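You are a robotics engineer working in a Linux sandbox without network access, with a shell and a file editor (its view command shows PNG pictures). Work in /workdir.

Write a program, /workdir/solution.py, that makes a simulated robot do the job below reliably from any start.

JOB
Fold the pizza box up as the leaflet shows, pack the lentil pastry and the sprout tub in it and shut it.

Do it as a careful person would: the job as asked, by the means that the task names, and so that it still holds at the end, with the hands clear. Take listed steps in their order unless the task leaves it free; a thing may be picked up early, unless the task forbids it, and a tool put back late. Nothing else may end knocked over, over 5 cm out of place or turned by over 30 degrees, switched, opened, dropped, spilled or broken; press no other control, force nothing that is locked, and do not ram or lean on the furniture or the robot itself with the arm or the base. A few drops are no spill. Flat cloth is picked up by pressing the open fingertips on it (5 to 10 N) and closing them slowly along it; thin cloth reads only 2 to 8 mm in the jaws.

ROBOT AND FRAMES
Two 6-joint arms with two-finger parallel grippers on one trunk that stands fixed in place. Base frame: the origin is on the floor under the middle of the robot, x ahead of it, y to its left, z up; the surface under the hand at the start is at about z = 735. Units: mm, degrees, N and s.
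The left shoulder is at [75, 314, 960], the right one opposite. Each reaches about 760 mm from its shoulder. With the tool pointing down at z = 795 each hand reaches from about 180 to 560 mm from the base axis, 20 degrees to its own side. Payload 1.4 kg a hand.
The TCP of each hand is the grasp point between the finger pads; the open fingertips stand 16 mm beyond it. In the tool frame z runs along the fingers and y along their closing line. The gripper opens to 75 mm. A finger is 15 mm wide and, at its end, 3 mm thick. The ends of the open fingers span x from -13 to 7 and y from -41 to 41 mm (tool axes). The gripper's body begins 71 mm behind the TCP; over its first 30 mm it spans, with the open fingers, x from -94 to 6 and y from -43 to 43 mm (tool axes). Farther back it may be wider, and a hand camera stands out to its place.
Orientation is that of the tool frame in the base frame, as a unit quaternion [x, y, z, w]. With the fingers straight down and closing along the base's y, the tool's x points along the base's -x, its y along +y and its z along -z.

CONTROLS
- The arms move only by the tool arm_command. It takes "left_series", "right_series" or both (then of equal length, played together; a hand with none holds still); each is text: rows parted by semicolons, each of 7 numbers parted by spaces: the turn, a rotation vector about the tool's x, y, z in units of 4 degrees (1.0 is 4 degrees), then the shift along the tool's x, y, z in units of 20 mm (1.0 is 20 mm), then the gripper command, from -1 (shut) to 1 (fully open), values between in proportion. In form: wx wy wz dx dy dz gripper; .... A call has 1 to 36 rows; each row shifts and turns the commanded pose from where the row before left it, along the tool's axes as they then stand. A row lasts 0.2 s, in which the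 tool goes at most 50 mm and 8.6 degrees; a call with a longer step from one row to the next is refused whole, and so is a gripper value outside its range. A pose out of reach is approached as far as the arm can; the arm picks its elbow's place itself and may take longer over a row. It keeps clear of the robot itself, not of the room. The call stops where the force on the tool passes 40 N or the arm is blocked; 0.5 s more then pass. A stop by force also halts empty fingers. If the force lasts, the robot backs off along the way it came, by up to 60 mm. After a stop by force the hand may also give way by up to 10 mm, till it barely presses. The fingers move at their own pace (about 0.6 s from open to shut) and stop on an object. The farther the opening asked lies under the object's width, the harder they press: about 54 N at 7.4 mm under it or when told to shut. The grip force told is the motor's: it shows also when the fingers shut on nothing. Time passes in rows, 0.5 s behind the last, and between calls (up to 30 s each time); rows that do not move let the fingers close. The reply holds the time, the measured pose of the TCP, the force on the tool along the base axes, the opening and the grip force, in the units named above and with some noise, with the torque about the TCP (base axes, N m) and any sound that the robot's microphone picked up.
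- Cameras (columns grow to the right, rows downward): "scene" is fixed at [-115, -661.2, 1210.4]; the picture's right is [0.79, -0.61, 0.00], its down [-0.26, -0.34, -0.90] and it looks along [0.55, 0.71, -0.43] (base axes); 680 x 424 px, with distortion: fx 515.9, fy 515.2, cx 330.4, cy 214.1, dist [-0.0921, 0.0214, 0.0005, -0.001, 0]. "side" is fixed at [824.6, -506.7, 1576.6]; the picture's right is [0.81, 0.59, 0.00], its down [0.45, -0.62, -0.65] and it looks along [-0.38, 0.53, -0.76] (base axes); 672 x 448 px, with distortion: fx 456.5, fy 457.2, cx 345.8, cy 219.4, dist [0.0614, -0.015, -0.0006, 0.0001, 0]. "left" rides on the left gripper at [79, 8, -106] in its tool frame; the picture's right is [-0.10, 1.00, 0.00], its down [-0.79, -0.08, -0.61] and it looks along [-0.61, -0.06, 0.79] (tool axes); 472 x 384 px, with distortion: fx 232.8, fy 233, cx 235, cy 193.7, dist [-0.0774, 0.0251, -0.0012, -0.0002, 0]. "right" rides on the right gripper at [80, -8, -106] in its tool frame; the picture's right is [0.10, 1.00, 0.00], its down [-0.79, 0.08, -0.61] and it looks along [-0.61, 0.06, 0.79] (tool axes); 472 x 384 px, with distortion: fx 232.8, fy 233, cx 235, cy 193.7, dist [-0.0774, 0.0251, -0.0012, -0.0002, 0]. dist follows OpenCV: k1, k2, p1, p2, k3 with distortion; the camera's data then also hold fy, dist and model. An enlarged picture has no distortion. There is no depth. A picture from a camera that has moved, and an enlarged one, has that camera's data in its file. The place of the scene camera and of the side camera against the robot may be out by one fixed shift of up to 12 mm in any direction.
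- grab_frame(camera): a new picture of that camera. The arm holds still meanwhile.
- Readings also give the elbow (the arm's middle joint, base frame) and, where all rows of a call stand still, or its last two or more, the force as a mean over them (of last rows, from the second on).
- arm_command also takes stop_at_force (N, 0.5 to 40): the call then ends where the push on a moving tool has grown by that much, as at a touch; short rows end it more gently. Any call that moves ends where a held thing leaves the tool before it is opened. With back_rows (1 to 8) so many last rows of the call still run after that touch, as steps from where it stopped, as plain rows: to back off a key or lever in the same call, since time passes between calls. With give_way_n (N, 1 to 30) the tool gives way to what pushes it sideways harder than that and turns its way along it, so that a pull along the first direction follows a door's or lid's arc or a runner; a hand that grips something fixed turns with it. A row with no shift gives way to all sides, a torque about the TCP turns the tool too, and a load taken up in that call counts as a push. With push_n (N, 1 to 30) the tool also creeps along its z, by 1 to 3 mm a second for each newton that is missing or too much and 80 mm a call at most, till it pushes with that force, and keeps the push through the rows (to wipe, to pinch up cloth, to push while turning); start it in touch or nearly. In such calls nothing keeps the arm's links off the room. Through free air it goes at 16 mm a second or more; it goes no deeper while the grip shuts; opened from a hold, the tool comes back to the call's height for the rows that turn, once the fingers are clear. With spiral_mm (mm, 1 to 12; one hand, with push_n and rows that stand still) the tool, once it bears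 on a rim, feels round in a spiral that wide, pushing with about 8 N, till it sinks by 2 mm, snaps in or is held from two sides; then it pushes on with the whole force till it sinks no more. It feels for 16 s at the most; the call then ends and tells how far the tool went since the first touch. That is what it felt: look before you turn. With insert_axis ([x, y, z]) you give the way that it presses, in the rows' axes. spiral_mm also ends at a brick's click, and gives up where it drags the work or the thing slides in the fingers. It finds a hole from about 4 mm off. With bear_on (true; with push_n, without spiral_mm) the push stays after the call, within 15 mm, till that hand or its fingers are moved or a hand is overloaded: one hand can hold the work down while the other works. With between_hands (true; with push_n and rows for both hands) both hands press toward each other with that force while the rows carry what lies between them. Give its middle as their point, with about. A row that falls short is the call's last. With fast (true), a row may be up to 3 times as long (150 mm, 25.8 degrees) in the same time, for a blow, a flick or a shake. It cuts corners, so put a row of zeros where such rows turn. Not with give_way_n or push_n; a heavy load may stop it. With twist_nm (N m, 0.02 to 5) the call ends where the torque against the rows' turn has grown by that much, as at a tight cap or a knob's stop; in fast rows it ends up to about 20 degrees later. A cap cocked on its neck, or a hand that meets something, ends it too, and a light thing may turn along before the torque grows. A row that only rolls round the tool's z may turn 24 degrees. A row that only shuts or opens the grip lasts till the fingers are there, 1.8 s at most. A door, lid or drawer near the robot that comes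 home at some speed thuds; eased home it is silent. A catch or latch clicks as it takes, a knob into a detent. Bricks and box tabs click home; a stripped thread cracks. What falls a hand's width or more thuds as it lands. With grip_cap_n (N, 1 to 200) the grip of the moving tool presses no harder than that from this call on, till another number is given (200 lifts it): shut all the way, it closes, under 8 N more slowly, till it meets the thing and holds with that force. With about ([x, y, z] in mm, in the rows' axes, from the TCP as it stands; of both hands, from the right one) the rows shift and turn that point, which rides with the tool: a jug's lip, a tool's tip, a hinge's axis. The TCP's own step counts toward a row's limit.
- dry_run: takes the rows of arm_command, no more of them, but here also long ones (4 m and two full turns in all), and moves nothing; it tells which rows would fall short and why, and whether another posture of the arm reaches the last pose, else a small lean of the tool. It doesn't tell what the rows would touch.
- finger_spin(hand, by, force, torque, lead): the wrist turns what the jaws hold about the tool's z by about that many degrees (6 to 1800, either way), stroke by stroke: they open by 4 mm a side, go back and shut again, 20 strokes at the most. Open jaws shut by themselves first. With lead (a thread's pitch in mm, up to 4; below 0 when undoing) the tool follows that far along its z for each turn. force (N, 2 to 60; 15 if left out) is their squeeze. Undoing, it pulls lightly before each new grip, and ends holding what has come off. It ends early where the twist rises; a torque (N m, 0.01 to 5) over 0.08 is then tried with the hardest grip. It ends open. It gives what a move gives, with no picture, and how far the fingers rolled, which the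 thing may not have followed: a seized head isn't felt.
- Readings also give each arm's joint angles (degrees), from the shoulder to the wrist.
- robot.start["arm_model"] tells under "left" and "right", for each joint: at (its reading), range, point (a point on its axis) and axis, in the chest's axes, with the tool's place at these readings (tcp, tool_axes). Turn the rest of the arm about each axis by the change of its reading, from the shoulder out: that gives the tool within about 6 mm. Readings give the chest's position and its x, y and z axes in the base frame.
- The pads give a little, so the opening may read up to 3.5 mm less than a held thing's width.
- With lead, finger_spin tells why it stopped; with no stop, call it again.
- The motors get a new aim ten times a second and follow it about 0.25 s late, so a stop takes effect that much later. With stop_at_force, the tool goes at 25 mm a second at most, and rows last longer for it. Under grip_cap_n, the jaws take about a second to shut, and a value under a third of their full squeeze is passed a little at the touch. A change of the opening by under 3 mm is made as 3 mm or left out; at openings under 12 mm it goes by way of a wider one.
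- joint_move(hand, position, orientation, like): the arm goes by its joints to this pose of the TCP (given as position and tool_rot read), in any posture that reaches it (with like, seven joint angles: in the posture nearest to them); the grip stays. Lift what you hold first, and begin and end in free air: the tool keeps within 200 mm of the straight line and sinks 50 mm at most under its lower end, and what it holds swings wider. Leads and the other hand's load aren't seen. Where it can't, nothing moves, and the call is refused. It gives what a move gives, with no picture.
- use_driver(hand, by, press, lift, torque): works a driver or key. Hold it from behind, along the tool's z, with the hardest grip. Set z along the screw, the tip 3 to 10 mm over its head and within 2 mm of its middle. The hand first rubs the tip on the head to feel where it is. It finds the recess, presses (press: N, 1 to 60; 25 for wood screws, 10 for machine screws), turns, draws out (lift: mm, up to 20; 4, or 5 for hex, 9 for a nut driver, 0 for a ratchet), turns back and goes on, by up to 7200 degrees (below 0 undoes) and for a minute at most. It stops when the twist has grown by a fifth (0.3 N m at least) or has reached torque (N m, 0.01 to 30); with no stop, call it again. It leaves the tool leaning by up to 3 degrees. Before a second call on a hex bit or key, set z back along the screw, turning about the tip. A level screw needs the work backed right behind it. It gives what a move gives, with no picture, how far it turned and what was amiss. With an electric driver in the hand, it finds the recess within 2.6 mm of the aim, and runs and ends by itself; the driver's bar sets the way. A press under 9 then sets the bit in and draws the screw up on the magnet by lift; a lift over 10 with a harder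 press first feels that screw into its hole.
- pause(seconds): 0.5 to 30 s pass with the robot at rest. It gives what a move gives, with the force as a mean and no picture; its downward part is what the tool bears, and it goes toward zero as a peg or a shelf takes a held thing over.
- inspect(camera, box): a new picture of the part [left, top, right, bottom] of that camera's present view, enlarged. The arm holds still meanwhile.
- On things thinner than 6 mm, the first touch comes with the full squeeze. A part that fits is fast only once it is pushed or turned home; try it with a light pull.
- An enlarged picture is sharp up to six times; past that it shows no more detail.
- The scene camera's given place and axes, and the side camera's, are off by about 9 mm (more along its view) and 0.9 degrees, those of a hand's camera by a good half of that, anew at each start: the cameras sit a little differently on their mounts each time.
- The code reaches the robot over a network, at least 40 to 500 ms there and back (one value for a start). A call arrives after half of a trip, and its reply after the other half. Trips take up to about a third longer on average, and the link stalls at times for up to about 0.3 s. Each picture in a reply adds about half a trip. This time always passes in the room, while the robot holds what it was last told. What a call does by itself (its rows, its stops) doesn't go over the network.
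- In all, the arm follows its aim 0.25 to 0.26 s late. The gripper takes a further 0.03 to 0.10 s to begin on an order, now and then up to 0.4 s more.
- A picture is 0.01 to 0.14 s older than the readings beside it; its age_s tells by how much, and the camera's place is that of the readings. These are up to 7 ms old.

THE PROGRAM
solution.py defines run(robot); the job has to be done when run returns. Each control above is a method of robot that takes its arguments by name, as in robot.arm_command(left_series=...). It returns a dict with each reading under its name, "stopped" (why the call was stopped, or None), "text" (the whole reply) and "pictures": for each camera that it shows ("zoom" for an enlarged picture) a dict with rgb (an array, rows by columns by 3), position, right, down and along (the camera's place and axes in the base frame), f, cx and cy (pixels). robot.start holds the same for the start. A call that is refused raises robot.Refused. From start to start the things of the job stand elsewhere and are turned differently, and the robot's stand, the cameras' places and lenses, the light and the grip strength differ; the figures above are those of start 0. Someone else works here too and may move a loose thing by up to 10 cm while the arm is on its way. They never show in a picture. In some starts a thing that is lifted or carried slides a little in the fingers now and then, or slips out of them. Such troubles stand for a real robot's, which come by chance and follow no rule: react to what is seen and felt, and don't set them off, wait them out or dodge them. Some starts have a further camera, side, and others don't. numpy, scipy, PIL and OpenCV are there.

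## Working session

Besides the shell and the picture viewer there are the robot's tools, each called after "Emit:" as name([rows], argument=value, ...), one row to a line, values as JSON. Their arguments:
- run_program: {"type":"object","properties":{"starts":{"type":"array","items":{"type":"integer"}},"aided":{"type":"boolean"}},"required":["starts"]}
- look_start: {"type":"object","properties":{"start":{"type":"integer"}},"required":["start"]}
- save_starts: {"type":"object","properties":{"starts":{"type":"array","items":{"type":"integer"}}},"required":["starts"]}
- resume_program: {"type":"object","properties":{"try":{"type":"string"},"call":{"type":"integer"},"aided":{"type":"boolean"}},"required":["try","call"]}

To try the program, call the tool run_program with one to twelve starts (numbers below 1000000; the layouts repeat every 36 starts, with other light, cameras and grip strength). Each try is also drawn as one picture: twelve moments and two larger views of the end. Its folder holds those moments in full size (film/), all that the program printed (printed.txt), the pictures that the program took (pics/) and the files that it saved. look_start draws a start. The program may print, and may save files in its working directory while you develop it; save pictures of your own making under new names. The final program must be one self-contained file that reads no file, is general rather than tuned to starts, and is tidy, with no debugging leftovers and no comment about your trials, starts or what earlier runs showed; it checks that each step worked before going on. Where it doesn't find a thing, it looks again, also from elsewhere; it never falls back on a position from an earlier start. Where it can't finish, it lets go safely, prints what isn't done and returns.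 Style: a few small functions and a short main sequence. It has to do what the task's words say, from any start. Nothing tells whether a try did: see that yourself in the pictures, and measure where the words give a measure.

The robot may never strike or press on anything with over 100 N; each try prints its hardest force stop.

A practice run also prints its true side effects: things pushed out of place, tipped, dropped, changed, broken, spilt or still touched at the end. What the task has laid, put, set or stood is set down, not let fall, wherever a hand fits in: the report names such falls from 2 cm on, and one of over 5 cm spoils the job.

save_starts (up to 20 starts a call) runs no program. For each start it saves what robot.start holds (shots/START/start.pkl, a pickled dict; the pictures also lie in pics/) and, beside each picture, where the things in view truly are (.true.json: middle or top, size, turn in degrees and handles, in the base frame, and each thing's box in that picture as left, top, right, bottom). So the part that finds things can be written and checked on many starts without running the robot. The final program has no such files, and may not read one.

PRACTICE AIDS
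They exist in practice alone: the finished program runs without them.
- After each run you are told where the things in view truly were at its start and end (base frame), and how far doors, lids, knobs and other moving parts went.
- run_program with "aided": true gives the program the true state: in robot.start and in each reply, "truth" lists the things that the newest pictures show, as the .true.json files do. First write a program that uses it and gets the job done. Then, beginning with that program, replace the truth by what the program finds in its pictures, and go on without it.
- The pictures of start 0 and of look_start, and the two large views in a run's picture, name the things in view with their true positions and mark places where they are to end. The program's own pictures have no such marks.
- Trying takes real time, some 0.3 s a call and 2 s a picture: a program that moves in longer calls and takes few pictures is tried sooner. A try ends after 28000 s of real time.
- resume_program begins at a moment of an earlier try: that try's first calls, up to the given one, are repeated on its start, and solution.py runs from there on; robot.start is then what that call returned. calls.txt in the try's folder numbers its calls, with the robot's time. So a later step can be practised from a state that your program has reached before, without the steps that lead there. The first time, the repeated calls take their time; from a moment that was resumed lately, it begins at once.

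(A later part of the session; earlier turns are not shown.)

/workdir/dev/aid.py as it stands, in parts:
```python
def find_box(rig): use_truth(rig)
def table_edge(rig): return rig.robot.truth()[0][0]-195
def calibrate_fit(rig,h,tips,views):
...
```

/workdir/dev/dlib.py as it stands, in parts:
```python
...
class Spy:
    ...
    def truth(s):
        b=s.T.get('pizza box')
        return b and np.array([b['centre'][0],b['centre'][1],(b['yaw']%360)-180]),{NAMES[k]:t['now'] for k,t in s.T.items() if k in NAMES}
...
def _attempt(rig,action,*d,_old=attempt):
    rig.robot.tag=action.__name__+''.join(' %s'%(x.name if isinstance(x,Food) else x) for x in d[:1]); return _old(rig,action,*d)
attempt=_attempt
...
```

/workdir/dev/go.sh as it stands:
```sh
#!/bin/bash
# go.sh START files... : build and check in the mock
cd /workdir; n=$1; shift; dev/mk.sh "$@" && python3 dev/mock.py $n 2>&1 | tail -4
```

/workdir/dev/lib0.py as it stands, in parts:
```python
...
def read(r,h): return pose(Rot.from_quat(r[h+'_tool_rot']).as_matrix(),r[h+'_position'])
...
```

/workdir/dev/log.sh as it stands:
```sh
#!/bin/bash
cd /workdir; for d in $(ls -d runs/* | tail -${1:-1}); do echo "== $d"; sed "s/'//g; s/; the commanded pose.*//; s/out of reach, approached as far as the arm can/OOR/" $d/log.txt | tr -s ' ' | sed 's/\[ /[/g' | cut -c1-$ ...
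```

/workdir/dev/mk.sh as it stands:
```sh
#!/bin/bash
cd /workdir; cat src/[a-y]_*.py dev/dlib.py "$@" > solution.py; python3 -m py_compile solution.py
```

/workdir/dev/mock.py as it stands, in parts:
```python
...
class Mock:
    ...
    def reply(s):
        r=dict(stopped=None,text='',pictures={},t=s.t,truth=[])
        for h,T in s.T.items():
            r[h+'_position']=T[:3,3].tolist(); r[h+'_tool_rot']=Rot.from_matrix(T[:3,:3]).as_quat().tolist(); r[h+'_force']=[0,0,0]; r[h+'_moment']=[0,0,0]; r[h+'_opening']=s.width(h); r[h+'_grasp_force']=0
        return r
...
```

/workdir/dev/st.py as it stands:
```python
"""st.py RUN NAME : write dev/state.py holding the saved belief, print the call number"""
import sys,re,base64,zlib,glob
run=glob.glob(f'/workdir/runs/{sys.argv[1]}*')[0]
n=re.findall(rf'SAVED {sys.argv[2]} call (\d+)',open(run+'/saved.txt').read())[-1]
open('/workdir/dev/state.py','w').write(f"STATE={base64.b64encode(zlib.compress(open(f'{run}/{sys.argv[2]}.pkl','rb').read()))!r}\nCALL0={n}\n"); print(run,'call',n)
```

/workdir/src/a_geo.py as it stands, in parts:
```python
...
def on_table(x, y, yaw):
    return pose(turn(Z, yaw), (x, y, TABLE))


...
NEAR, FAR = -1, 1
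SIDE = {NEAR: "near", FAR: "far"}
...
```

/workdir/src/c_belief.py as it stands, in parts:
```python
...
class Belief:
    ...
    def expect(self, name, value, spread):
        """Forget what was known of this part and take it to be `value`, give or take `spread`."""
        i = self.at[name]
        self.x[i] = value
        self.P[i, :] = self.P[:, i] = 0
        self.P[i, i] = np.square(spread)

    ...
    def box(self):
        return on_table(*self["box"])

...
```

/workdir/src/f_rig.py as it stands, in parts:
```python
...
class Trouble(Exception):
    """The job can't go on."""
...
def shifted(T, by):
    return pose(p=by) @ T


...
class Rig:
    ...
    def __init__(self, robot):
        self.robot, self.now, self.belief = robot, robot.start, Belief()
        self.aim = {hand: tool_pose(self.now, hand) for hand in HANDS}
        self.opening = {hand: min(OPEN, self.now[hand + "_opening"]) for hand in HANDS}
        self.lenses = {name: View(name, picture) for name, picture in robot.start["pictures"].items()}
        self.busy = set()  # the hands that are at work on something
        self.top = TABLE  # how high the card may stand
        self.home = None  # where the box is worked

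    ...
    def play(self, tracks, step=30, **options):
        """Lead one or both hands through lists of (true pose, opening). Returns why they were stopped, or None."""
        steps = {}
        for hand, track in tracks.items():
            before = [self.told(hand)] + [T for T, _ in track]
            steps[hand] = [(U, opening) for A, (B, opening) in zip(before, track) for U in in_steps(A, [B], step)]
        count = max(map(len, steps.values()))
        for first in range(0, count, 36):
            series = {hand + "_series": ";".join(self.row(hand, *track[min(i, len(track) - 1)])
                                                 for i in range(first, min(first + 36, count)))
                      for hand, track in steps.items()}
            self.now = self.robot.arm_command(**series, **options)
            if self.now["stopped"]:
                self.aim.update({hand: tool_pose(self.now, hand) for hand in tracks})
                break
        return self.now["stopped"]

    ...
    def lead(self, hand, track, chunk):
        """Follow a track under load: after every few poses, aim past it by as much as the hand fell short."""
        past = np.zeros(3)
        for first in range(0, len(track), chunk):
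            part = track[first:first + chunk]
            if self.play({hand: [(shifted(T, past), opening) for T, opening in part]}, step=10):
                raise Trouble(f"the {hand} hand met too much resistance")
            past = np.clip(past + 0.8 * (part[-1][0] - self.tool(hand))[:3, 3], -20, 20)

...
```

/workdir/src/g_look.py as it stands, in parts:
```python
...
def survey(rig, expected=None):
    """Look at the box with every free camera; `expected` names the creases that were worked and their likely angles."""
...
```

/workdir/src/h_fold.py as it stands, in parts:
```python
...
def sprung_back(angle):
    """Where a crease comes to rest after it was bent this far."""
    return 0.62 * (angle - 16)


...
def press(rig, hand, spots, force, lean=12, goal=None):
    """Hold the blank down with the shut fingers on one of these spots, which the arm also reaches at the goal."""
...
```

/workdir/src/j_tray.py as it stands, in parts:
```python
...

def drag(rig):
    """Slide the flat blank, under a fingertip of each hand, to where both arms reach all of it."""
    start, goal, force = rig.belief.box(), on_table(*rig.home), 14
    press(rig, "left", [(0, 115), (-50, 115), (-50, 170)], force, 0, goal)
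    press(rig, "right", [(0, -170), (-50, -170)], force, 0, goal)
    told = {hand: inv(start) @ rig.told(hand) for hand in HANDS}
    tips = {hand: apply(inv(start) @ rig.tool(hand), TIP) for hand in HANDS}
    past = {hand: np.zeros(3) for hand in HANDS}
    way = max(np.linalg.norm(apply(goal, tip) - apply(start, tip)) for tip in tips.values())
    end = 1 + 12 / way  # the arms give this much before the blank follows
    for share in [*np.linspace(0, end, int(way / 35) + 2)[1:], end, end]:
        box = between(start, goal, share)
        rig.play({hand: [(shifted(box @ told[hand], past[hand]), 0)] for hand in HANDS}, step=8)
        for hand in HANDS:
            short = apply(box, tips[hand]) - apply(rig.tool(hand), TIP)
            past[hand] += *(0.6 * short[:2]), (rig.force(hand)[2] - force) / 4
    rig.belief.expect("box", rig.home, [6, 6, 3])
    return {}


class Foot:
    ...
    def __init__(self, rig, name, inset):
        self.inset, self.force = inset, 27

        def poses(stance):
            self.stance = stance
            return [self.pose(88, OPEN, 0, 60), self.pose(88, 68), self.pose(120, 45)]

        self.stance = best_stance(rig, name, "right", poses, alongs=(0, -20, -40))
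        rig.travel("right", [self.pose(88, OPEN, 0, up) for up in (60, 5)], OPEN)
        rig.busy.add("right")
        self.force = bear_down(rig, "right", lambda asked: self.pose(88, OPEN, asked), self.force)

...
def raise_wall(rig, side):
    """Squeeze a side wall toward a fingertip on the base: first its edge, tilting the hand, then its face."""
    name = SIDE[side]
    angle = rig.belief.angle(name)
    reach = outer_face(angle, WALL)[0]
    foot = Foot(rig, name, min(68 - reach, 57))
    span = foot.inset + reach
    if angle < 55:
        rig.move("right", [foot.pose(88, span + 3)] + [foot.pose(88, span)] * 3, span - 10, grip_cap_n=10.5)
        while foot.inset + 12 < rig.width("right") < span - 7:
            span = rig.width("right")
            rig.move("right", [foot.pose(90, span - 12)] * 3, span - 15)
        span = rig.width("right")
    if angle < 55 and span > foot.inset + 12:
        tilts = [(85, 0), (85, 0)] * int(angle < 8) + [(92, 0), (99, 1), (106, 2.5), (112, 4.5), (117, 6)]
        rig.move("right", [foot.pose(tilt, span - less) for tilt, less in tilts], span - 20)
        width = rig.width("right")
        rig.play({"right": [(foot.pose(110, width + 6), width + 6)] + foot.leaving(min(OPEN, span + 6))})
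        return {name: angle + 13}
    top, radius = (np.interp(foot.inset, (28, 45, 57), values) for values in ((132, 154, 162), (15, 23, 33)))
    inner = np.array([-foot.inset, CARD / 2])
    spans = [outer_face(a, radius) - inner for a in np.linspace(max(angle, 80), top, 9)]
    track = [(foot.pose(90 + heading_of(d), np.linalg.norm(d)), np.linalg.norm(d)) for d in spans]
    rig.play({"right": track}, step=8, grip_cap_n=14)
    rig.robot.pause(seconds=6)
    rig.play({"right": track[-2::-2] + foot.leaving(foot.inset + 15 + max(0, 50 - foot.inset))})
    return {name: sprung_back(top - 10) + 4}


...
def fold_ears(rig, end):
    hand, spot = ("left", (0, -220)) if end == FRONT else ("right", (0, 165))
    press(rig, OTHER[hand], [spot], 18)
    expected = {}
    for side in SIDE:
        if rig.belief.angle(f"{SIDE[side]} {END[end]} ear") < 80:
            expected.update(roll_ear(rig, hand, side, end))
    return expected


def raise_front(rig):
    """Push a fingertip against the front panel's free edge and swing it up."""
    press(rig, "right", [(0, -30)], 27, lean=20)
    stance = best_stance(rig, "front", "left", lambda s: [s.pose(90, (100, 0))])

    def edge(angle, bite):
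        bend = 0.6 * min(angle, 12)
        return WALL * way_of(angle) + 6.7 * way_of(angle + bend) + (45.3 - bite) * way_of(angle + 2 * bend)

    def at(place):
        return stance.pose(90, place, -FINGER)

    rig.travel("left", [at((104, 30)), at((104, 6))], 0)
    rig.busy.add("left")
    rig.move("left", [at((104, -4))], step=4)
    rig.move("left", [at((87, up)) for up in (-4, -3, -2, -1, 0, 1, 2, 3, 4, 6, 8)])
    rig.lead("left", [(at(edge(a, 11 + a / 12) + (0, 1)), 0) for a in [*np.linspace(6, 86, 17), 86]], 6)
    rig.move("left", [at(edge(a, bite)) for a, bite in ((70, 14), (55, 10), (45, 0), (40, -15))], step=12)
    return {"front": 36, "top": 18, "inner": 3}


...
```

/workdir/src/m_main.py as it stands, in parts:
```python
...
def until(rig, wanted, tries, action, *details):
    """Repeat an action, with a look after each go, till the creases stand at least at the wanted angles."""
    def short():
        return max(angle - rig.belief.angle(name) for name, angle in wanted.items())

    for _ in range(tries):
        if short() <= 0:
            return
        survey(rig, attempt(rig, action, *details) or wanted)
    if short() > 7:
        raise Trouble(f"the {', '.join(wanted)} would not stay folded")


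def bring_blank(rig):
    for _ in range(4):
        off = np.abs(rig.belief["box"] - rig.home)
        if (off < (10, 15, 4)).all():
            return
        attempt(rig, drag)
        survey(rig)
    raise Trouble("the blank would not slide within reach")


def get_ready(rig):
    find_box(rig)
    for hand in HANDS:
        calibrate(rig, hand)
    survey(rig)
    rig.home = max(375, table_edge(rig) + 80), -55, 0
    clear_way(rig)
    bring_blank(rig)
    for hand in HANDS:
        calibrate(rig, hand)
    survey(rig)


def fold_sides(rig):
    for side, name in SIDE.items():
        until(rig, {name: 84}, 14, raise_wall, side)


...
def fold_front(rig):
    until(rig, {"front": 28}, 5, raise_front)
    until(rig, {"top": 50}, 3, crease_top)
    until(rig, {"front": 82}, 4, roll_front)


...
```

Emit:
run_program(starts=[32], aided=true)

```text
start 32: the program ran to its end; ended at 846 s after 553 calls; force stops 2, the hardest at 40 N; side effects: none; picture: runs/059_start32/film.png
truly, at the start (base frame, mm): pizza box middle [417.0, -25.0, 736.0], turned 175.0 degrees; lentil pastry middle [325.0, 228.0, 749.0], turned -87.0 degrees; pizza box inside top [417.0, -26.0, 738.0], turned 175.0 degrees; sprout tub middle [452.0, 219.0, 752.0], turned -93.0 degrees; pizza box right back ear middle [297.0, -129.0, 736.0], turned to 0.0 degrees (shut 90.0, open 0.0); pizza box right side middle [307.0, -14.0, 736.0], turned to 0.0 degrees (shut 90.0, open 0.0); pizza box back wall middle [407.0, -140.0, 736.0], turned to -0.0 degrees (shut 90.0, open 0.0); pizza box right lid wing middle [296.0, -244.0, 736.0], turned to 0.0 degrees (shut 90.0, open 0.0); pizza box right front ear middle [318.0, 102.0, 736.0], turned to -0.0 degrees (shut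 90.0, open 0.0); pizza box inner wall middle [433.0, 145.0, 736.0], turned to 0.0 degrees (shut 90.0, open 0.0); pizza box lid middle [396.0, -250.0, 736.0], turned to 0.0 degrees (shut 90.0, open 0.0); pizza box front wall middle [428.0, 91.0, 736.0], turned to -0.0 degrees (shut 90.0, open 0.0); pizza box wall top middle [431.0, 118.0, 736.0], turned to -0.0 degrees (shut 90.0, open 0.0); pizza box left back ear middle [517.0, -150.0, 736.0], turned to 0.0 degrees (shut 90.0, open 0.0); pizza box left side middle [528.0, -35.0, 736.0], turned to 0.0 degrees (shut 90.0, open 0.0); pizza box left lid wing middle [496.0, -263.0, 736.0], turned to 0.0 degrees (shut 90.0, open 0.0)
truly, at the end (base frame, mm): pizza box middle [423.0, -58.0, 737.0], turned 178.0 degrees; lentil pastry middle [331.0, 277.0, 750.0], turned -91.0 degrees; pizza box inside top [423.0, -60.0, 738.0], turned 178.0 degrees; sprout tub middle [455.0, 247.0, 752.0], turned -88.0 degrees; pizza box right back ear middle [358.0, -144.0, 764.0], turned to 90.5 degrees (shut 90.0, open 0.0); pizza box back wall middle [419.0, -174.0, 737.0], turned to -0.7 degrees (shut 90.0, open 0.0); pizza box lid middle [416.0, -284.0, 736.0], turned to 0.5 degrees (shut 90.0, open 0.0); pizza box right lid wing middle [315.0, -284.0, 737.0], turned to 0.4 degrees (shut 90.0, open 0.0); pizza box left back ear middle [481.0, -148.0, 762.0], turned to 90.6 degrees (shut 90.0, open 0.0); pizza box right side middle [334.0, -55.0, 761.0], turned to 83.4 degrees (shut 90.0, open 0.0); pizza box right front ear middle [366.0, 32.0, 764.0], turned to 90.8 degrees (shut 90.0, open 0.0); pizza box inner wall middle [429.0, 112.0, 737.0], turned to 0.3 degrees (shut 90.0, open 0.0); pizza box left lid wing middle [516.0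, -291.0, 737.0], turned to 0.3 degrees (shut 90.0, open 0.0); pizza box wall top middle [428.0, 85.0, 737.0], turned to -0.3 degrees (shut 90.0, open 0.0); pizza box lid flap middle [412.0, -390.0, 737.0], turned to 0.1 degrees (shut 90.0, open 0.0); pizza box front wall middle [427.0, 58.0, 737.0], turned to 0.8 degrees (shut 90.0, open 0.0)
truly, parts that move: pizza box right back ear turns from 90 (shut) to 0 (open) degrees: 0 at the start, -16.4 to 161.2 on the way, 90.5 at the end; pizza box right side turns from 90 (shut) to 0 (open) degrees: 0 at the start, 0 to 142 on the way, 83.4 at the end; pizza box back wall turns from 90 (shut) to 0 (open) degrees: -0 at the start, -3.7 to 0.4 on the way, -0.7 at the end; pizza box right lid wing turns from 90 (shut) to 0 (open) degrees: 0 at the start, 0 to 0.6 on the way, 0.4 at the end; pizza box right front ear turns from 90 (shut) to 0 (open) degrees: -0 at the start, -16.4 to 161.7 on the way, 90.8 at the end; pizza box inner wall turns from 90 (shut) to 0 (open) degrees: 0 at the start, -0.1 to 0.9 on the way, 0.3 at the end; pizza box lid turns from 90 (shut) to 0 (open) degrees: 0 at the start, -0.2 to 3 on the way, 0.5 at the end; pizza box front wall turns from 90 (shut) to 0 (open) degrees: -0 at the start, -1.7 to 0.8 on the way, 0.8 at the end
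```

```bash
cd /workdir; dev/log.sh
```

```text
== runs/059_start32
cal left True 274/277 209/220 222/232 [-0.7 0.2 1. 1.4 0.1 -0.5] [7.3 -1.8 -0.4] | cal right True 232/255 160/162 164/167 [-0.1 -0.2 0. -2.1 1. 2.9] [-9.4 0. -0.7] |  [417,-25,-5] | drag [380,-54,-1] | cal left True 305/311 158/193 191/208 [-0.7 0.6 0.9 1.6 0.1 -0.7] [8.6 -1.6 1.1] | cal right True 240/257 159/179 165/166 [-0.3 0.1 -0. -2.4 1.1 3.1] [-12.1 1.5 0.6] |  # 133 stopped in row 4 (right hand): F 40 N | raise_wall -1 [385,-55,-1] near:13 | raise_wall -1 near:23 |  # 172 stopped in row 4 (right hand): F 40 N | raise_wall -1 near:28 | raise_wall -1 [400,-57,-1] near:34 | raise_wall -1 near:70 | raise_wall -1 near:81 | raise_wall -1 | raise_wall -1 [403,-59,-1] near:84 | raise_wall -1 [408,-60,-1] | raise_wall -1 [424,-58,-2] NFE:-3 NBE:-3 | raise_wall 1 far:9 | raise_wall 1 far:22 | raise_wall 1 far:30 | raise_wall 1 far:36 | raise_wall 1 [428,-58,-2] far:76 | raise_wall 1 [425,-57,-2] far:83 | raise_wall 1 far:87 FFE:-9 FBE:-9 | fold_ears -1 NBE:90 FBE:91 |  # 493 left hand OOR: row 1 (row 1: joint 4 at its end (1 is at the shoulder); short by 7.0 mm | fold_ears: the left hand did not get where it has to go | fold_ears 1 NFE:91 |  # 516 left hand OOR: row 1 (row 1: joint 4 at its end (1 is at the shoulder); short by 24.0 m |  # 518 left hand OOR: row 1 (row 1: joint 4 at its end (1 is at the shoulder); short by 6.0 mm | fold_ears: the left hand did not get where it has to go | fold_ears 1 |  # 541 left hand OOR: row 1 (row 1: joint 4 at its end (1 is at the shoulder); short by 16.0 m |  # 542 left hand OOR: row 1 (row 1: joint 4 at its end (1 is at the shoulder); short by 6.0 mm | fold_ears: the left hand did not get where it has to go | fold_ears 1 | FAILED Trouble(the near front ear, far front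 ear would not stay folded) [fold_all_ears, until] | 
```

```bash
cd /workdir; cat > dev/spy.sh <<'E'
#!/bin/bash
# spy.sh RUN FROM TO
awk -v a=$2 -v b=$3 '$1>=a && $1<=b' /workdir/runs/$1*/spy.txt | sed "s/arm_command//; s/_series//g; s/'//g; s/\[\]$//; s/, /,/g; s/: /:/g; s/the force on the tool passed its limit at/F/" | grep -v inspect | cut -c1-${4:-130}
E
chmod +x dev/spy.sh; dev/spy.sh 059 127 136; dev/spy.sh 059 167 173;  dev/spy.sh 059 183 195
```

```text
127 raise_wall -1  {right:21} 156.0 [(r,[276.9,-76.2,815.9],[-0.5,-0.5,1.2],74.9)] 
128 raise_wall -1  {right:1} 156.8 [(r,[279.3,-78.1,812.5],[0.6,0.1,1.5],74.9)] 
129 raise_wall -1  {right:6} 158.6 [(r,[280.3,-77.7,757.2],[-1.8,-2.2,1.9],74.9)] 
130 raise_wall -1  {right:3} 159.8 [(r,[279.2,-78.0,751.7],[-3.1,-0.7,16.2],74.9)] 
131 raise_wall -1  {right:1} 160.6 [(r,[278.9,-78.2,751.1],[-3.3,2.0,22.9],74.9)] 
132 raise_wall -1  {right:1} 161.3 [(r,[278.4,-78.7,750.7],[-3.5,1.0,27.1],74.9)] 
133 raise_wall -1  {right:4,grip_cap_n:10.5} 162.6 [(r,[282.2,-80.3,752.8],[-0.8,0.8,4.3],65.9)] [stopped in row 4 (right hand):F 
134 raise_wall -1  {right:7} 164.7 [(r,[293.3,-78.3,767.3],[-6.2,0.1,19.7],52.2)] 
135 raise_wall -1  {right:5} 166.3 [(r,[273.6,-79.8,755.5],[-3.1,3.1,12.0],71.3)] 
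136 raise_wall -1  {right:6,grip_cap_n:200} 168.1 [(r,[275.0,-79.0,814.0],[-0.6,1.3,-2.9],71.6)] 
167 raise_wall -1  {right:1} 209.3 [(r,[288.2,-77.3,757.0],[1.5,2.4,-0.5],74.5)] 
168 raise_wall -1  {right:1} 210.1 [(r,[287.2,-79.7,758.5],[1.7,3.6,-2.7],74.5)] 
169 raise_wall -1  {right:3} 211.3 [(r,[283.2,-78.4,752.4],[-1.4,-1.9,10.6],74.5)] 
170 raise_wall -1  {right:1} 212.1 [(r,[283.1,-79.2,751.9],[-0.2,3.1,18.3],74.5)] 
171 raise_wall -1  {right:1} 212.9 [(r,[282.9,-79.3,751.5],[-1.6,2.7,23.0],74.5)] 
172 raise_wall -1  {right:4,grip_cap_n:10.5} 214.6 [(r,[289.2,-80.8,753.3],[-2.1,-2.8,1.8],60.8)] [stopped in row 4 (right hand):F
173 raise_wall -1  {right:3} 216.0 [(r,[288.8,-81.7,751.3],[-5.0,1.2,30.2],59.4)] 
184 raise_wall -1  {right:1} 228.5 [(r,[361.0,-220.3,973.7],[-2.4,-0.6,-1.0],74.9)] 
185 raise_wall -1  {right:21} 233.3 [(r,[288.9,-76.1,813.6],[0.6,1.1,1.5],74.9)] 
186 raise_wall -1  {right:1} 234.1 [(r,[289.9,-81.0,812.8],[0.9,2.1,-1.2],74.9)] 
187 raise_wall -1  {right:6} 235.9 [(r,[289.8,-80.6,759.2],[-0.6,-0.4,0.8],74.9)] 
188 raise_wall -1  {right:3} 237.1 [(r,[287.1,-80.7,752.1],[-2.5,-1.5,11.3],74.9)] 
189 raise_wall -1  {right:1} 237.9 [(r,[286.8,-81.2,751.1],[-4.0,-0.3,23.3],74.9)] 
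190 raise_wall -1  {right:1} 238.7 [(r,[286.9,-81.5,751.0],[-3.6,0.4,24.3],74.9)] 
191 raise_wall -1  {right:4,grip_cap_n:10.5} 240.2 [(r,[291.6,-81.5,750.8],[-2.2,0.2,25.2],60.8)] 
192 raise_wall -1  {right:3} 241.9 [(r,[294.3,-81.8,753.3],[-5.7,3.7,28.9],57.2)] 
193 raise_wall -1  {right:5} 244.3 [(r,[309.8,-80.1,763.7],[-0.1,4.2,17.8],38.2)] 
194 raise_wall -1  {right:5} 245.9 [(r,[293.4,-83.5,756.0],[0.3,1.3,-0.8],63.4)] 
195 raise_wall -1  {right:6,grip_cap_n:200} 247.7 [(r,[292.4,-85.9,815.7],[-0.6,0.2,-2.6],63.4)] 
```

```bash
cd /workdir; python3 - <<'E'
def sub(f,a,b):
    s=open(f).read(); assert a in s,(f,a); open(f,'w').write(s.replace(a,b))
f='src/j_tray.py'
sub(f,'''def drag(rig):
    """Slide the flat blank, under a fingertip of each hand, to where both arms reach all of it."""
    start, goal, force = rig.belief.box(), on_table(*rig.home), 14''','''WORK = 372, -55, 0  # where both arms reach all of the box


def drag(rig, place):
    """Slide the blank under a fingertip of each hand."""
    start, goal, force = rig.belief.box(), on_table(*place), 14''')
sub(f,'''    rig.belief.expect("box", rig.home, [6, 6, 3])
    return {}
''','''    rig.belief.expect("box", place, [6, 6, 3])


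def bring_blank(rig, place):
    for _ in range(4):
        if (np.abs(rig.belief["box"] - place) < (14, 18, 4)).all():
            return
        attempt(rig, drag, place)
        survey(rig)
    raise Trouble("the blank would not slide within reach")
''')
sub(f,'''    name = SIDE[side]
    angle = rig''','''    bring_blank(rig, np.add(rig.home, (6, 0, 0)) if side == NEAR else WORK)
    name = SIDE[side]
    angle = rig''')
sub(f,'self.inset, self.force = inset, 27','self.inset, self.force = inset, 25')
sub(f,'''    hand, spot = (''','''    bring_blank(rig, WORK)
    hand, spot = (''')
sub(f,'''    press(rig, "right", [(0, -30)], 27, lean=20)
    stance = best''','''    bring_blank(rig, WORK)
    press(rig, "right", [(0, -30)], 27, lean=20)
    stance = best''')
f='src/m_main.py'
s=open(f).read(); i=s.index('def bring_blank'); j=s.index('def get_ready'); open(f,'w').write(s[:i]+s[j:])
sub(f,'max(375, table_edge(rig) + 80), -55, 0','max(WORK[0], table_edge(rig) + 80), *WORK[1:]')
sub(f,'    bring_blank(rig)\n','    bring_blank(rig, rig.home)\n')
sub(f,'{name: 84}, 14','{name: 82}, 14')
sub('dev/aid.py',"def table_edge(rig): return rig.robot.truth()[0][0]-195","def table_edge(rig): return min(314,rig.robot.truth()[0][0]-195)")
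sub('dev/dlib.py',"''.join(' %s'%(x.name if isinstance(x,Food) else x) for x in d[:1]); return _old(rig,action,*d)","''.join(' %s'%(x.name[-6:] if isinstance(x,Food) else x) for x in d[:1] if action is not drag); tag=rig.robot.tag; r=_old(rig,action,*d); rig.robot.tag=tag; return r")
E
python3 dev/st.py 059 s2; echo 'FIRST=2' > dev/from.py; dev/go.sh 32 dev/aid.py dev/state.py dev/from.py
```

```text
/workdir/runs/059_start32 call 433
mock ok 368 calls 591 s {'park/l': 3, 'park/r': 6, 'raise_lid/r': -2, 'move_food/l': 6, 'push_lid_over/r': -3}
```

Emit:
resume_program(try="059_start32", call=433, aided=true)

```text
start 32: the program ran to its end; ended at 1052 s after 270 calls; force stops 3, the hardest at 40 N; side effects: none; picture: runs/060_start32/film.png
truly, at the start (base frame, mm): pizza box middle [417.0, -25.0, 736.0], turned 175.0 degrees; lentil pastry middle [325.0, 228.0, 749.0], turned -87.0 degrees; pizza box inside top [417.0, -26.0, 738.0], turned 175.0 degrees; sprout tub middle [452.0, 219.0, 752.0], turned -93.0 degrees; pizza box right back ear middle [297.0, -129.0, 736.0], turned to 0.0 degrees (shut 90.0, open 0.0); pizza box right side middle [307.0, -14.0, 736.0], turned to 0.0 degrees (shut 90.0, open 0.0); pizza box back wall middle [407.0, -140.0, 736.0], turned to -0.0 degrees (shut 90.0, open 0.0); pizza box right lid wing middle [296.0, -244.0, 736.0], turned to 0.0 degrees (shut 90.0, open 0.0); pizza box right front ear middle [318.0, 102.0, 736.0], turned to -0.0 degrees (shut 90.0, open 0.0); pizza box inner wall middle [433.0, 145.0, 736.0], turned to 0.0 degrees (shut 90.0, open 0.0); pizza box lid middle [396.0, -250.0, 736.0], turned to 0.0 degrees (shut 90.0, open 0.0); pizza box front wall middle [428.0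, 91.0, 736.0], turned to -0.0 degrees (shut 90.0, open 0.0); pizza box wall top middle [431.0, 118.0, 736.0], turned to -0.0 degrees (shut 90.0, open 0.0); pizza box left back ear middle [517.0, -150.0, 736.0], turned to 0.0 degrees (shut 90.0, open 0.0); pizza box left side middle [528.0, -35.0, 736.0], turned to 0.0 degrees (shut 90.0, open 0.0); pizza box left lid wing middle [496.0, -263.0, 736.0], turned to 0.0 degrees (shut 90.0, open 0.0)
truly, at the end (base frame, mm): pizza box middle [361.0, -42.0, 736.0], turned -178.0 degrees; lentil pastry middle [331.0, 277.0, 750.0], turned -91.0 degrees; pizza box inside top [361.0, -44.0, 738.0], turned -178.0 degrees; sprout tub middle [455.0, 247.0, 752.0], turned -88.0 degrees; pizza box lid flap middle [370.0, -332.0, 873.0], turned to 0.7 degrees (shut 90.0, open 0.0); pizza box lid middle [367.0, -245.0, 813.0], turned to 0.8 degrees (shut 90.0, open 0.0); pizza box right lid wing middle [267.0, -251.0, 815.0], turned to 0.5 degrees (shut 90.0, open 0.0); pizza box left lid wing middle [468.0, -244.0, 815.0], turned to 0.3 degrees (shut 90.0, open 0.0); pizza box right back ear middle [302.0, -132.0, 763.0], turned to 90.7 degrees (shut 90.0, open 0.0); pizza box back wall middle [364.0, -154.0, 750.0], turned to 33.9 degrees (shut 90.0, open 0.0); pizza box left back ear middle [424.0, -129.0, 762.0], turned to 90.1 degrees (shut 90.0, open 0.0); pizza box inner wall middle [357.0, 87.0, 776.0], turned to 56.5 degrees (shut 90.0, open 0.0); pizza box wall top middle [356.0, 97.0, 752.0], turned to 46.8 degrees (shut 90.0, open 0.0); pizza box right front ear middle [298.0, 47.0, 763.0], turned to 83.8 degrees (shut 90.0, open 0.0); pizza box left front ear middle [416.0, 49.0, 762.0], turned to 87.9 degrees (shut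 90.0, open 0.0); pizza box front wall middle [357.0, 72.0, 743.0], turned to 14.9 degrees (shut 90.0, open 0.0)
truly, parts that move: pizza box right back ear turns from 90 (shut) to 0 (open) degrees: 0 at the start, -16.4 to 161.7 on the way, 90.7 at the end; pizza box right side turns from 90 (shut) to 0 (open) degrees: 0 at the start, 0 to 142 on the way, 84.6 at the end; pizza box back wall turns from 90 (shut) to 0 (open) degrees: -0 at the start, -2.7 to 89.7 on the way, 33.9 at the end; pizza box right lid wing turns from 90 (shut) to 0 (open) degrees: 0 at the start, 0 to 0.7 on the way, 0.5 at the end; pizza box right front ear turns from 90 (shut) to 0 (open) degrees: -0 at the start, -16.4 to 160.8 on the way, 83.8 at the end; pizza box inner wall turns from 90 (shut) to 0 (open) degrees: 0 at the start, -0.1 to 108.6 on the way, 56.5 at the end; pizza box lid turns from 90 (shut) to 0 (open) degrees: 0 at the start, -1.2 to 14.3 on the way, 0.8 at the end; pizza box front wall turns from 90 (shut) to 0 (open) degrees: -0 at the start, -3.8 to 90.3 on the way, 14.9 at the end
```

```bash
cd /workdir; dev/log.sh
```

```text
== runs/060_start32
 # 450 stopped in row 2 (right hand): F 40 N | drag [368,-57,1] | fold_ears -1 NBE:91 FBE:90 | fold_ears 1 NFE:90 FFE:90 | raise_front front:36 top:16 | crease_top [365,-61,1] top:64 | roll_front |  # 622 stopped in row 1 (left hand): the held thing left the tool | roll_front: the left hand met too much resistance | roll_front front:89 top:71 inner:104 near:90 far:90 |  # 643 right hand OOR: row 8 (row 8: joint 4 at its end (1 is at the shoulder); short by 11.0 | raise_lid [362,-7,1] front:53 top:58 inner:58 back:36 near:87 NFE:87 far:87 FFE:88 | fold_wing: the left hand has not got the front wall | fold_wing -1 [361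,-43,2] front:15 top:47 NFE:84 | fold_wing: the left hand has not got the front wall | fold_wing -1 | fold_wing: the left hand has not got the front wall | fold_wing -1 | FAILED Trouble(the near wing would not stay folded) [fold_lid, until] | 
```

```bash
cd /workdir; dev/spy.sh 060 437 456 150;  dev/spy.sh 060 612 624
```

```text
437 drag  {left:2} 656.5 [(l,[427.8,48.3,755.0],[-4.2,2.5,6.3],0.0)] 
438 drag  {left:1} 657.3 [(l,[427.6,48.4,754.0],[-1.4,1.5,11.7],0.0)] 
439 drag  {left:1} 658.0 [(l,[427.7,48.7,754.0],[2.6,-2.6,12.2],0.0)] 
440 drag  {right:1} 658.9 [(r,[370.4,-222.7,980.4],[-1.3,0.5,-0.5],74.9)] 
441 drag  {right:7} 660.9 [(r,[416.4,-223.4,800.7],[-1.1,-0.7,2.4],0.0)] 
442 drag  {right:1} 661.7 [(r,[419.2,-227.2,800.5],[-2.5,-1.2,1.2],0.0)] 
443 drag  {right:4} 663.1 [(r,[420.5,-228.5,762.5],[-1.2,0.0,0.6],0.0)] 
444 drag  {right:1} 663.9 [(r,[418.4,-227.6,762.1],[-2.0,-0.1,0.5],0.0)] 
445 drag  {right:2} 664.8 [(r,[419.4,-227.8,753.5],[4.9,0.6,4.5],0.0)] 
446 drag  {right:1} 665.6 [(r,[419.6,-228.0,752.9],[-2.0,-0.9,10.0],0.0)] 
447 drag  {right:1} 666.4 [(r,[419.4,-227.8,752.7],[-1.7,-1.3,10.9],0.0)] 
448 drag  {left:5,right:5} 668.1 [(l,[420.8,46.1,755.1],[6.7,2.6,15.6],0.0),(r,[413.2,-227.5,751.4],[5.9,-2.2,14.6],0.0)] 
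449 drag  {left:7,right:7} 670.1 [(l,[384.7,46.2,754.8],[10.2,1.1,17.1],0.0),(r,[388.3,-227.1,750.0],[6.5,-1.4,16.2],0.0)] 
450 drag  {left:3,right:3} 671.1 [(l,[388.6,44.3,758.4],[-3.3,2.4,5.3],0.0),(r,[391.2,-226.8,752.2],[-3.1,-0.3,5.8],0.0)] [stopped in row 2 (right han
451 drag  {left:11,right:11} 673.9 [(l,[352.0,45.5,753.7],[11.6,1.5,25.0],0.0),(r,[360.5,-226.2,748.6],[9.6,-2.4,23.1],0.0)] 
452 drag  {left:7,grip_cap_n:200} 675.9 [(l,[341.2,49.9,809.0],[1.1,-0.2,-1.7],0.0)] 
453 drag  {right:7,grip_cap_n:200} 677.8 [(r,[350.9,-225.6,808.3],[-0.9,-1.6,-1.2],0.0)] 
454 drag  {left:2} 678.8 [(l,[340.3,50.0,864.7],[-1.0,1.1,-1.9],0.0)] 
455 drag  {left:12} 681.9 [(l,[343.8,172.3,1004.7],[2.0,0.2,0.3],74.9)] 
456 drag  {left:1} 682.6 [(l,[343.9,170.8,1003.5],[4.0,0.8,1.7],74.9)] 
612 -  {left:2} 932.6 [(l,[362.5,26.2,803.5],[-1.3,2.5,-2.9],50.8)] 
613 -  {left:2} 933.6 [(l,[362.6,20.7,800.6],[0.2,1.6,-1.3],47.9)] 
614 -  {left:2} 934.6 [(l,[363.1,15.6,800.7],[-3.5,3.1,2.0],47.9)] 
615 -  {left:2} 935.6 [(l,[363.0,10.3,798.1],[-2.5,2.5,3.2],43.9)] 
616 -  {left:1} 936.9 [(l,[362.8,8.9,794.1],[-0.6,1.0,4.2],41.0)] 
617 -  {left:1} 937.7 [(l,[362.5,8.5,792.6],[-2.2,5.2,11.4],36.7)] 
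618 -  {left:1} 939.0 [(l,[362.0,8.2,791.4],[-0.2,5.2,20.6],36.0)] 
619 -  {left:1} 940.3 [(l,[359.5,10.0,785.7],[2.1,7.3,29.4],33.1)] 
620 -  {left:1} 942.0 [(l,[364.7,11.6,763.2],[4.3,-1.9,2.9],22.7)] 
621 -  {left:1} 943.0 [(l,[365.2,12.6,763.9],[-7.1,1.0,-6.2],23.0)] 
622 -  {left:1} 944.6 [(l,[364.8,16.7,768.1],[-0.2,-1.1,-0.7],15.8)] [stopped in row 1 (left hand):the held thing left the tool; t
623 -  {left:6,grip_cap_n:200} 946.4 [(l,[362.6,21.4,827.6],[0.5,-0.6,-1.5],15.8)] 
624 -  {right:6,grip_cap_n:200} 948.1 [(r,[365.5,-113.7,807.0],[-0.7,0.6,-1.8],0.0)] 
```

```bash
cd /workdir; python3 - <<'E'
def sub(f,a,b):
    s=open(f).read(); assert a in s,(f,a); open(f,'w').write(s.replace(a,b))
f='src/f_rig.py'
sub(f,'''            if self.play({hand: [(shifted(T, past), opening) for T, opening in part]}, step=10):
''','''            if "force" in (self.play({hand: [(shifted(T, past), opening) for T, opening in part]}, step=10) or ""):
''')
sub(f,'''            if self.now["stopped"]:
''','''            self.clicks += self.now["text"].count("click")
            if self.now["stopped"]:
''')
sub(f,'''        self.home = None''','''        self.clicks = 0  # how many were heard
        self.home = None''')
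f='src/j_tray.py'
sub(f,'(132, 154, 162)','(132, 158, 174)')
sub(f,'return {name: sprung_back(top - 10) + 4}','return {name: sprung_back(top - 15) + 4}')
sub(f,'''    angle = rig.belief.angle(name)

    def merit(choice):
        stance, first''','''    angle = rig.belief.angle(name)
    rig.belief.expect(SIDE[side], min(90, rig.belief.angle(SIDE[side])), 3)

    def merit(choice):
        stance, first''')
f='src/m_main.py'
sub(f,'{name: 82}, 14','{name: 86}, 14')
sub(f,'''    until(rig, {"front": 82}, 4, roll_front)
''','''    for _ in range(4):
        clicks = rig.clicks
        survey(rig, attempt(rig, roll_front) or {"front": 70, "top": 65, "inner": 60})
        if rig.clicks > clicks and rig.belief.angle("front") > 80:
            return
    raise Trouble("the tabs would not click home")
''')
sub(f,'if short() > 7:','if short() > 9:')
E
rm -f dev/from.py; dev/go.sh 32 dev/aid.py
```

```text
                           ~~~~^^^^^
  File "/workdir/solution.py", line 1246, in fold_front
    raise Trouble("the tabs would not click home")
<run_path>.Trouble: the tabs would not click home
```

```bash
cd /workdir; sed -i "s/r=dict(stopped=None,text='',pictures={},t=s.t,truth=\[\])/import inspect; r=dict(stopped=None,text='click' if 'roll_front' in [f.function for f in inspect.stack(0)] and s.o['left']<1 else '',pictures={},t=s.t,truth=[])/" dev/mock.py; dev/go.sh 12 dev/aid.py
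```

```text
mock ok 691 calls 1076 s {'park/l': 2, 'let_go/l': 4, 'raise_lid/r': 0, 'push_lid_over/r': 0}
```

Emit:
run_program(starts=[12,19], aided=true)

```text
start 12: the program ran to its end; ended at 1997 s after 1430 calls; force stops 2, the hardest at 46 N; side effects: none; picture: runs/061_start12/film.png
truly, at the start (base frame, mm): pizza box middle [501.0, -88.0, 736.0], turned -168.0 degrees; lentil pastry middle [429.0, 225.0, 749.0], turned -66.0 degrees; pizza box inside top [501.0, -90.0, 738.0], turned -168.0 degrees; sprout tub middle [601.0, 161.0, 752.0], turned -95.0 degrees; pizza box right side middle [393.0, -110.0, 736.0], turned to 0.0 degrees (shut 90.0, open 0.0); pizza box right back ear middle [416.0, -223.0, 736.0], turned to 0.0 degrees (shut 90.0, open 0.0); pizza box right front ear middle [369.0, 5.0, 736.0], turned to -0.0 degrees (shut 90.0, open 0.0); pizza box back wall middle [524.0, -201.0, 736.0], turned to -0.0 degrees (shut 90.0, open 0.0); pizza box right lid wing middle [449.0, -333.0, 736.0], turned to 0.0 degrees (shut 90.0, open 0.0); pizza box front wall middle [478.0, 25.0, 736.0], turned to -0.0 degrees (shut 90.0, open 0.0); pizza box wall top middle [472.0, 52.0, 736.0], turned to -0.0 degrees (shut 90.0, open 0.0); pizza box lid middle [547.0, -310.0, 736.0], turned to 0.0 degrees (shut 90.0, open 0.0); pizza box inner wall middle [467.0, 79.0, 736.0], turned to 0.0 degrees (shut 90.0, open 0.0); pizza box left side middle [610.0, -66.0, 736.0], turned to 0.0 degrees (shut 90.0, open 0.0); pizza box left back ear middle [633.0, -179.0, 736.0], turned to 0.0 degrees (shut 90.0, open 0.0); pizza box left front ear middle [586.0, 49.0, 736.0], turned to -0.0 degrees (shut 90.0, open 0.0)
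truly, at the end (base frame, mm): pizza box middle [360.0, -61.0, 736.0], turned -179.0 degrees; lentil pastry middle [429.0, 225.0, 749.0], turned -66.0 degrees; pizza box inside top [360.0, -63.0, 738.0], turned -179.0 degrees; sprout tub middle [542.0, 211.0, 752.0], turned -91.0 degrees; pizza box right back ear middle [298.0, -150.0, 764.0], turned to 90.2 degrees (shut 90.0, open 0.0); pizza box left back ear middle [424.0, -149.0, 764.0], turned to 90.4 degrees (shut 90.0, open 0.0); pizza box back wall middle [361.0, -177.0, 737.0], turned to 0.3 degrees (shut 90.0, open 0.0); pizza box lid middle [363.0, -288.0, 737.0], turned to -0.3 degrees (shut 90.0, open 0.0); pizza box right lid wing middle [262.0, -292.0, 737.0], turned to 0.3 degrees (shut 90.0, open 0.0); pizza box wall top middle [359.0, 58.0, 778.0], turned to 63.3 degrees (shut 90.0, open 0.0); pizza box inner wall middle [359.0, 35.0, 789.0], turned to 43.2 degrees (shut 90.0, open 0.0); pizza box left lid wing middle [463.0, -290.0, 737.0], turned to 0.3 degrees (shut 90.0, open 0.0); pizza box right side middle [270.0, -62.0, 760.0], turned to 81.7 degrees (shut 90.0, open 0.0); pizza box lid flap middle [364.0, -394.0, 737.0], turned to 0.4 degrees (shut 90.0, open 0.0); pizza box front wall middle [359.0, 45.0, 756.0], turned to 52.2 degrees (shut 90.0, open 0.0); pizza box left side middle [449.0, -60.0, 760.0], turned to 83.0 degrees (shut 90.0, open 0.0)
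truly, parts that move: pizza box right side turns from 90 (shut) to 0 (open) degrees: 0 at the start, 0 to 137.7 on the way, 81.7 at the end; pizza box right back ear turns from 90 (shut) to 0 (open) degrees: 0 at the start, -6.4 to 161.2 on the way, 90.2 at the end; pizza box right front ear turns from 90 (shut) to 0 (open) degrees: -0 at the start, -6.3 to 161.4 on the way, 87.4 at the end; pizza box back wall turns from 90 (shut) to 0 (open) degrees: -0 at the start, -3.3 to 0.5 on the way, 0.3 at the end; pizza box right lid wing turns from 90 (shut) to 0 (open) degrees: 0 at the start, 0 to 0.5 on the way, 0.3 at the end; pizza box front wall turns from 90 (shut) to 0 (open) degrees: -0 at the start, -2.1 to 91.1 on the way, 52.2 at the end; pizza box wall top turns from 90 (shut) to 0 (open) degrees: -0 at the start, -0.2 to 109.3 on the way, 63.3 at the end; pizza box lid turns from 90 (shut) to 0 (open) degrees: 0 at the start, -0.4 to 2.6 on the way, -0.3 at the end

start 19: the program ran to its end; ended at 2106 s after 1264 calls; force stops 5, the hardest at 42 N; side effects: none; picture: runs/061_start19/film.png
truly, at the start (base frame, mm): pizza box middle [367.0, -239.0, 736.0], turned -179.0 degrees; lentil pastry middle [269.0, 35.0, 749.0], turned -101.0 degrees; pizza box inside top [367.0, -241.0, 738.0], turned -179.0 degrees; sprout tub middle [400.0, 64.0, 752.0], turned -114.0 degrees; pizza box right side middle [256.0, -242.0, 736.0], turned to 0.0 degrees (shut 90.0, open 0.0); pizza box back wall middle [369.0, -355.0, 736.0], turned to -0.0 degrees (shut 90.0, open 0.0); pizza box inner wall middle [362.0, -69.0, 736.0], turned to 0.0 degrees (shut 90.0, open 0.0); pizza box right back ear middle [259.0, -357.0, 736.0], turned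 to 0.0 degrees (shut 90.0, open 0.0); pizza box right front ear middle [253.0, -124.0, 736.0], turned to -0.0 degrees (shut 90.0, open 0.0); pizza box wall top middle [363.0, -96.0, 736.0], turned to -0.0 degrees (shut 90.0, open 0.0); pizza box front wall middle [364.0, -123.0, 736.0], turned to -0.0 degrees (shut 90.0, open 0.0); pizza box left side middle [477.0, -236.0, 736.0], turned to 0.0 degrees (shut 90.0, open 0.0); pizza box left back ear middle [480.0, -351.0, 736.0], turned to 0.0 degrees (shut 90.0, open 0.0); pizza box lid middle [372.0, -465.0, 736.0], turned to 0.0 degrees (shut 90.0, open 0.0); pizza box right lid wing middle [272.0, -471.0, 736.0], turned to 0.0 degrees (shut 90.0, open 0.0); pizza box left front ear middle [474.0, -119.0, 736.0], turned to -0.0 degrees (shut 90.0, open 0.0)
truly, at the end (base frame, mm): pizza box middle [362.0, -60.0, 736.0], turned -180.0 degrees; lentil pastry middle [267.0, 241.0, 750.0], turned -89.0 degrees; pizza box inside top [362.0, -62.0, 738.0], turned -180.0 degrees; sprout tub middle [401.0, 211.0, 752.0], turned -93.0 degrees; pizza box right back ear middle [298.0, -149.0, 764.0], turned to 88.8 degrees (shut 90.0, open 0.0); pizza box left back ear middle [425.0, -147.0, 764.0], turned to 92.3 degrees (shut 90.0, open 0.0); pizza box lid middle [362.0, -286.0, 737.0], turned to -0.3 degrees (shut 90.0, open 0.0); pizza box back wall middle [362.0, -176.0, 737.0], turned to 0.3 degrees (shut 90.0, open 0.0); pizza box right lid wing middle [261.0, -290.0, 737.0], turned to 0.3 degrees (shut 90.0, open 0.0); pizza box wall top middle [362.0, 59.0, 778.0], turned to 64.0 degrees (shut 90.0, open 0.0); pizza box inner wall middle [362.0, 36.0, 790.0], turned to 40.2 degrees (shut 90.0, open 0.0); pizza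 box left lid wing middle [463.0, -289.0, 737.0], turned to 0.4 degrees (shut 90.0, open 0.0); pizza box lid flap middle [362.0, -392.0, 737.0], turned to 0.4 degrees (shut 90.0, open 0.0); pizza box right side middle [272.0, -60.0, 760.0], turned to 81.3 degrees (shut 90.0, open 0.0); pizza box front wall middle [362.0, 46.0, 756.0], turned to 52.8 degrees (shut 90.0, open 0.0); pizza box left side middle [452.0, -60.0, 760.0], turned to 81.5 degrees (shut 90.0, open 0.0)
truly, parts that move: pizza box right side turns from 90 (shut) to 0 (open) degrees: 0 at the start, 0 to 137 on the way, 81.3 at the end; pizza box back wall turns from 90 (shut) to 0 (open) degrees: -0 at the start, -5 to 0.9 on the way, 0.3 at the end; pizza box inner wall turns from 90 (shut) to 0 (open) degrees: 0 at the start, -0.1 to 73.5 on the way, 40.2 at the end; pizza box right back ear turns from 90 (shut) to 0 (open) degrees: 0 at the start, -4.9 to 160.3 on the way, 88.8 at the end; pizza box right front ear turns from 90 (shut) to 0 (open) degrees: -0 at the start, -4.9 to 161.1 on the way, 87.5 at the end; pizza box wall top turns from 90 (shut) to 0 (open) degrees: -0 at the start, -0.3 to 110.7 on the way, 64 at the end; pizza box front wall turns from 90 (shut) to 0 (open) degrees: -0 at the start, -3.9 to 91.4 on the way, 52.8 at the end; pizza box left side turns from 90 (shut) to 0 (open) degrees: 0 at the start, 0 to 137.8 on the way, 81.5 at the end
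```

```bash
cd /workdir; dev/log.sh 2
```

```text
== runs/061_start12
cal left True 344/346 255/273 258/260 [-0.3 -0.1 0.8 0.1 0.6 -1.6] [1. -3.9 -0.9] | cal right True 217/229 174/197 195/199 [0.7 -0.1 0.5 -1. 2.7 -2. ] [-0.2 2.3 0.4] |  [501,-88,12] | drag [380,-52,1] | cal left True 255/270 194/209 159/167 [-0.2 0. 0.9 -0.1 0.5 -1.4] [2.3 -3.6 0.2] | cal right True 235/244 171/185 148/154 [0.7 -0.1 0.3 -0.7 2.9 -2. ] [0.2 4. -0.6] | raise_wall -1 near:6 | raise_wall -1 near:18 | raise_wall -1 [386,-54,1] near:27 | raise_wall -1 [393,-55,0] near:32 | raise_wall -1 [405,-55,0] near:36 | raise_wall -1 near:70 | raise_wall -1 [410,-57,0] near:80 | drag [399,-56,0] | raise_wall -1 [415,-58,0] | drag [398,-56,0] | raise_wall -1 [409,-57,0] | drag [401,-57,0] | raise_wall -1 [414,-58,0] | drag [396,-55,0] | raise_wall -1 [414,-58,-1] | drag [396,-56,0] | raise_wall -1 [410,-58,0] | drag [399,-56,0] | raise_wall -1 [416,-57,-1] | drag [400,-56,0] | raise_wall -1 [413,-57,0] | drag [375,-56,0] | raise_wall 1 far:14 | raise_wall 1 far:24 | raise_wall 1 far:32 | raise_wall 1 far:77 | raise_wall 1 [361,-55,1] far:80 | raise_wall 1 [345,-56,2] | drag [371,-54,0] | raise_wall 1 [352,-53,2] | drag [368,-54,0] | raise_wall 1 [353,-53,1] | drag [370,-54,-1] | raise_wall 1 [353,-52,0] | drag [371,-55,0] | raise_wall 1 [352,-55,2] | drag [369,-53,0] | raise_wall 1 [355,-52,1] | drag [374,-55,-1] | raise_wall 1 [356,-54,1] | drag [371,-53,-1] |  # 1037 stopped in row 17 (right hand): F 40 N | raise_wall 1 [345,-54,0] | drag [371,-55,-1] | raise_wall 1 [357,-55,2] | drag [369,-55,0] | fold_ears -1 NBE:90 FBE:90 | fold_ears 1 [366,-54,0] NFE:91 far:83 FFE:90 | raise_front front:38 top:15 | crease_top [365,-58,0] top:63 | roll_front |  # 1281 stopped in row 1 (left hand): F 46 N | roll_front: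 the left hand met too much resistance | roll_front [361,-63,1] front:52 inner:36 | roll_front | roll_front inner:39 NFE:88 | roll_front | roll_front | roll_front | roll_front inner:43 | FAILED Trouble(the tabs would not click home) [fold_front] | 
== runs/061_start19
cal left True 322/341 200/229 253/263 [0.3 0.2 0.8 -2.5 0.5 -1.3] [-3.3 -1.2 0.6] | cal right True 260/264 174/180 41/81 [0.1 -0.7 0.3 -0.4 -1. 0.8] [-4.6 -0. 1.5] |  [367,-239,1] | drag [368,-69,0] | cal left True 274/316 169/200 193/197 [-0.1 0.6 0.4 -2.6 0.3 -1.5] [-6.7 -2. 3.2] | cal right True 255/256 175/189 117/186 [-0.6 0.4 0.3 -0.5 -1.7 0.2] [0.2 0. 3.3] | raise_wall -1 near:4 | raise_wall -1 near:10 | raise_wall -1 [377,-71,0] near:20 | raise_wall -1 [388,-71,0] near:27 | raise_wall -1 [397,-72,0] near:32 | drag [381,-56,0] | raise_wall -1 near:71 | raise_wall -1 [385,-58,-1] near:80 |  # 268 stopped in row 2 (right hand): F 40 N | raise_wall -1 | raise_wall -1 [398,-61,-1] | drag [385,-57,-1] | raise_wall -1 [400,-60,-2] | drag [386,-58,0] | raise_wall -1 [400,-60,-1] | drag [385,-57,0] | raise_wall -1 [401,-59,-1] | drag [387,-57,0] | raise_wall -1 [401,-59,-1] | drag [385,-56,0] | raise_wall -1 [400,-59,-1] | drag [379,-56,1] | raise_wall 1 far:9 | raise_wall 1 far:21 | raise_wall 1 [375,-56,1] far:30 | raise_wall 1 far:72 | raise_wall 1 [371,-57,1] far:80 | raise_wall 1 [357,-56,2] | drag [364,-55,1] | raise_wall 1 [352,-54,1] | drag [371,-54,0] |  # 723 stopped in row 5 (right hand): F 40 N | raise_wall 1 [349,-53,1] | drag [370,-54,-1] | raise_wall 1 [359,-53,0] | raise_wall 1 [344,-53,1] | drag [370,-53,-1] | raise_wall 1 [355,-52,0] | drag [373,-55,0] | raise_wall 1 [358,-54,1] | drag [370,-54,-1] | raise_wall 1 [358,-53,0] | drag [372,-54,-1] |  # 954 stopped in row 5 (right hand): F 40 N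 | raise_wall 1 [349,-53,1] | drag [370,-54,-1] | fold_ears -1 NBE:89 FBE:92 |  # 1041 left hand OOR: row 1 (row 1: joint 4 at its end (1 is at the shoulder); short by 5.0 mm |  # 1042 left hand OOR: row 1 (row 1: joint 4 at its end (1 is at the shoulder); short by 4.0 mm |  # 1043 left hand OOR: row 1 (row 1: joint 4 at its end (1 is at the shoulder); short by 4.0 mm |  # 1050 left hand OOR: row 4 (row 4: joint 4 at its end (1 is at the shoulder); short by 8.0 mm | fold_ears 1 NFE:90 FFE:91 | raise_front front:37 top:16 | crease_top [365,-58,-1] top:64 | roll_front |  # 1130 stopped in row 1 (left hand): F 42 N | roll_front: the left hand met too much resistance | roll_front front:52 inner:3 NFE:95 FFE:94 | roll_front |  # 1168 stopped in row 1 (left hand): F 41 N | roll_front: the left hand met too much resistance | roll_front [362,-61,0] inner:26 NFE:88 FFE:88 | roll_front | roll_front inner:39 | roll_front | roll_front | FAILED Trouble(the tabs would not click home) [fold_front] | 
```

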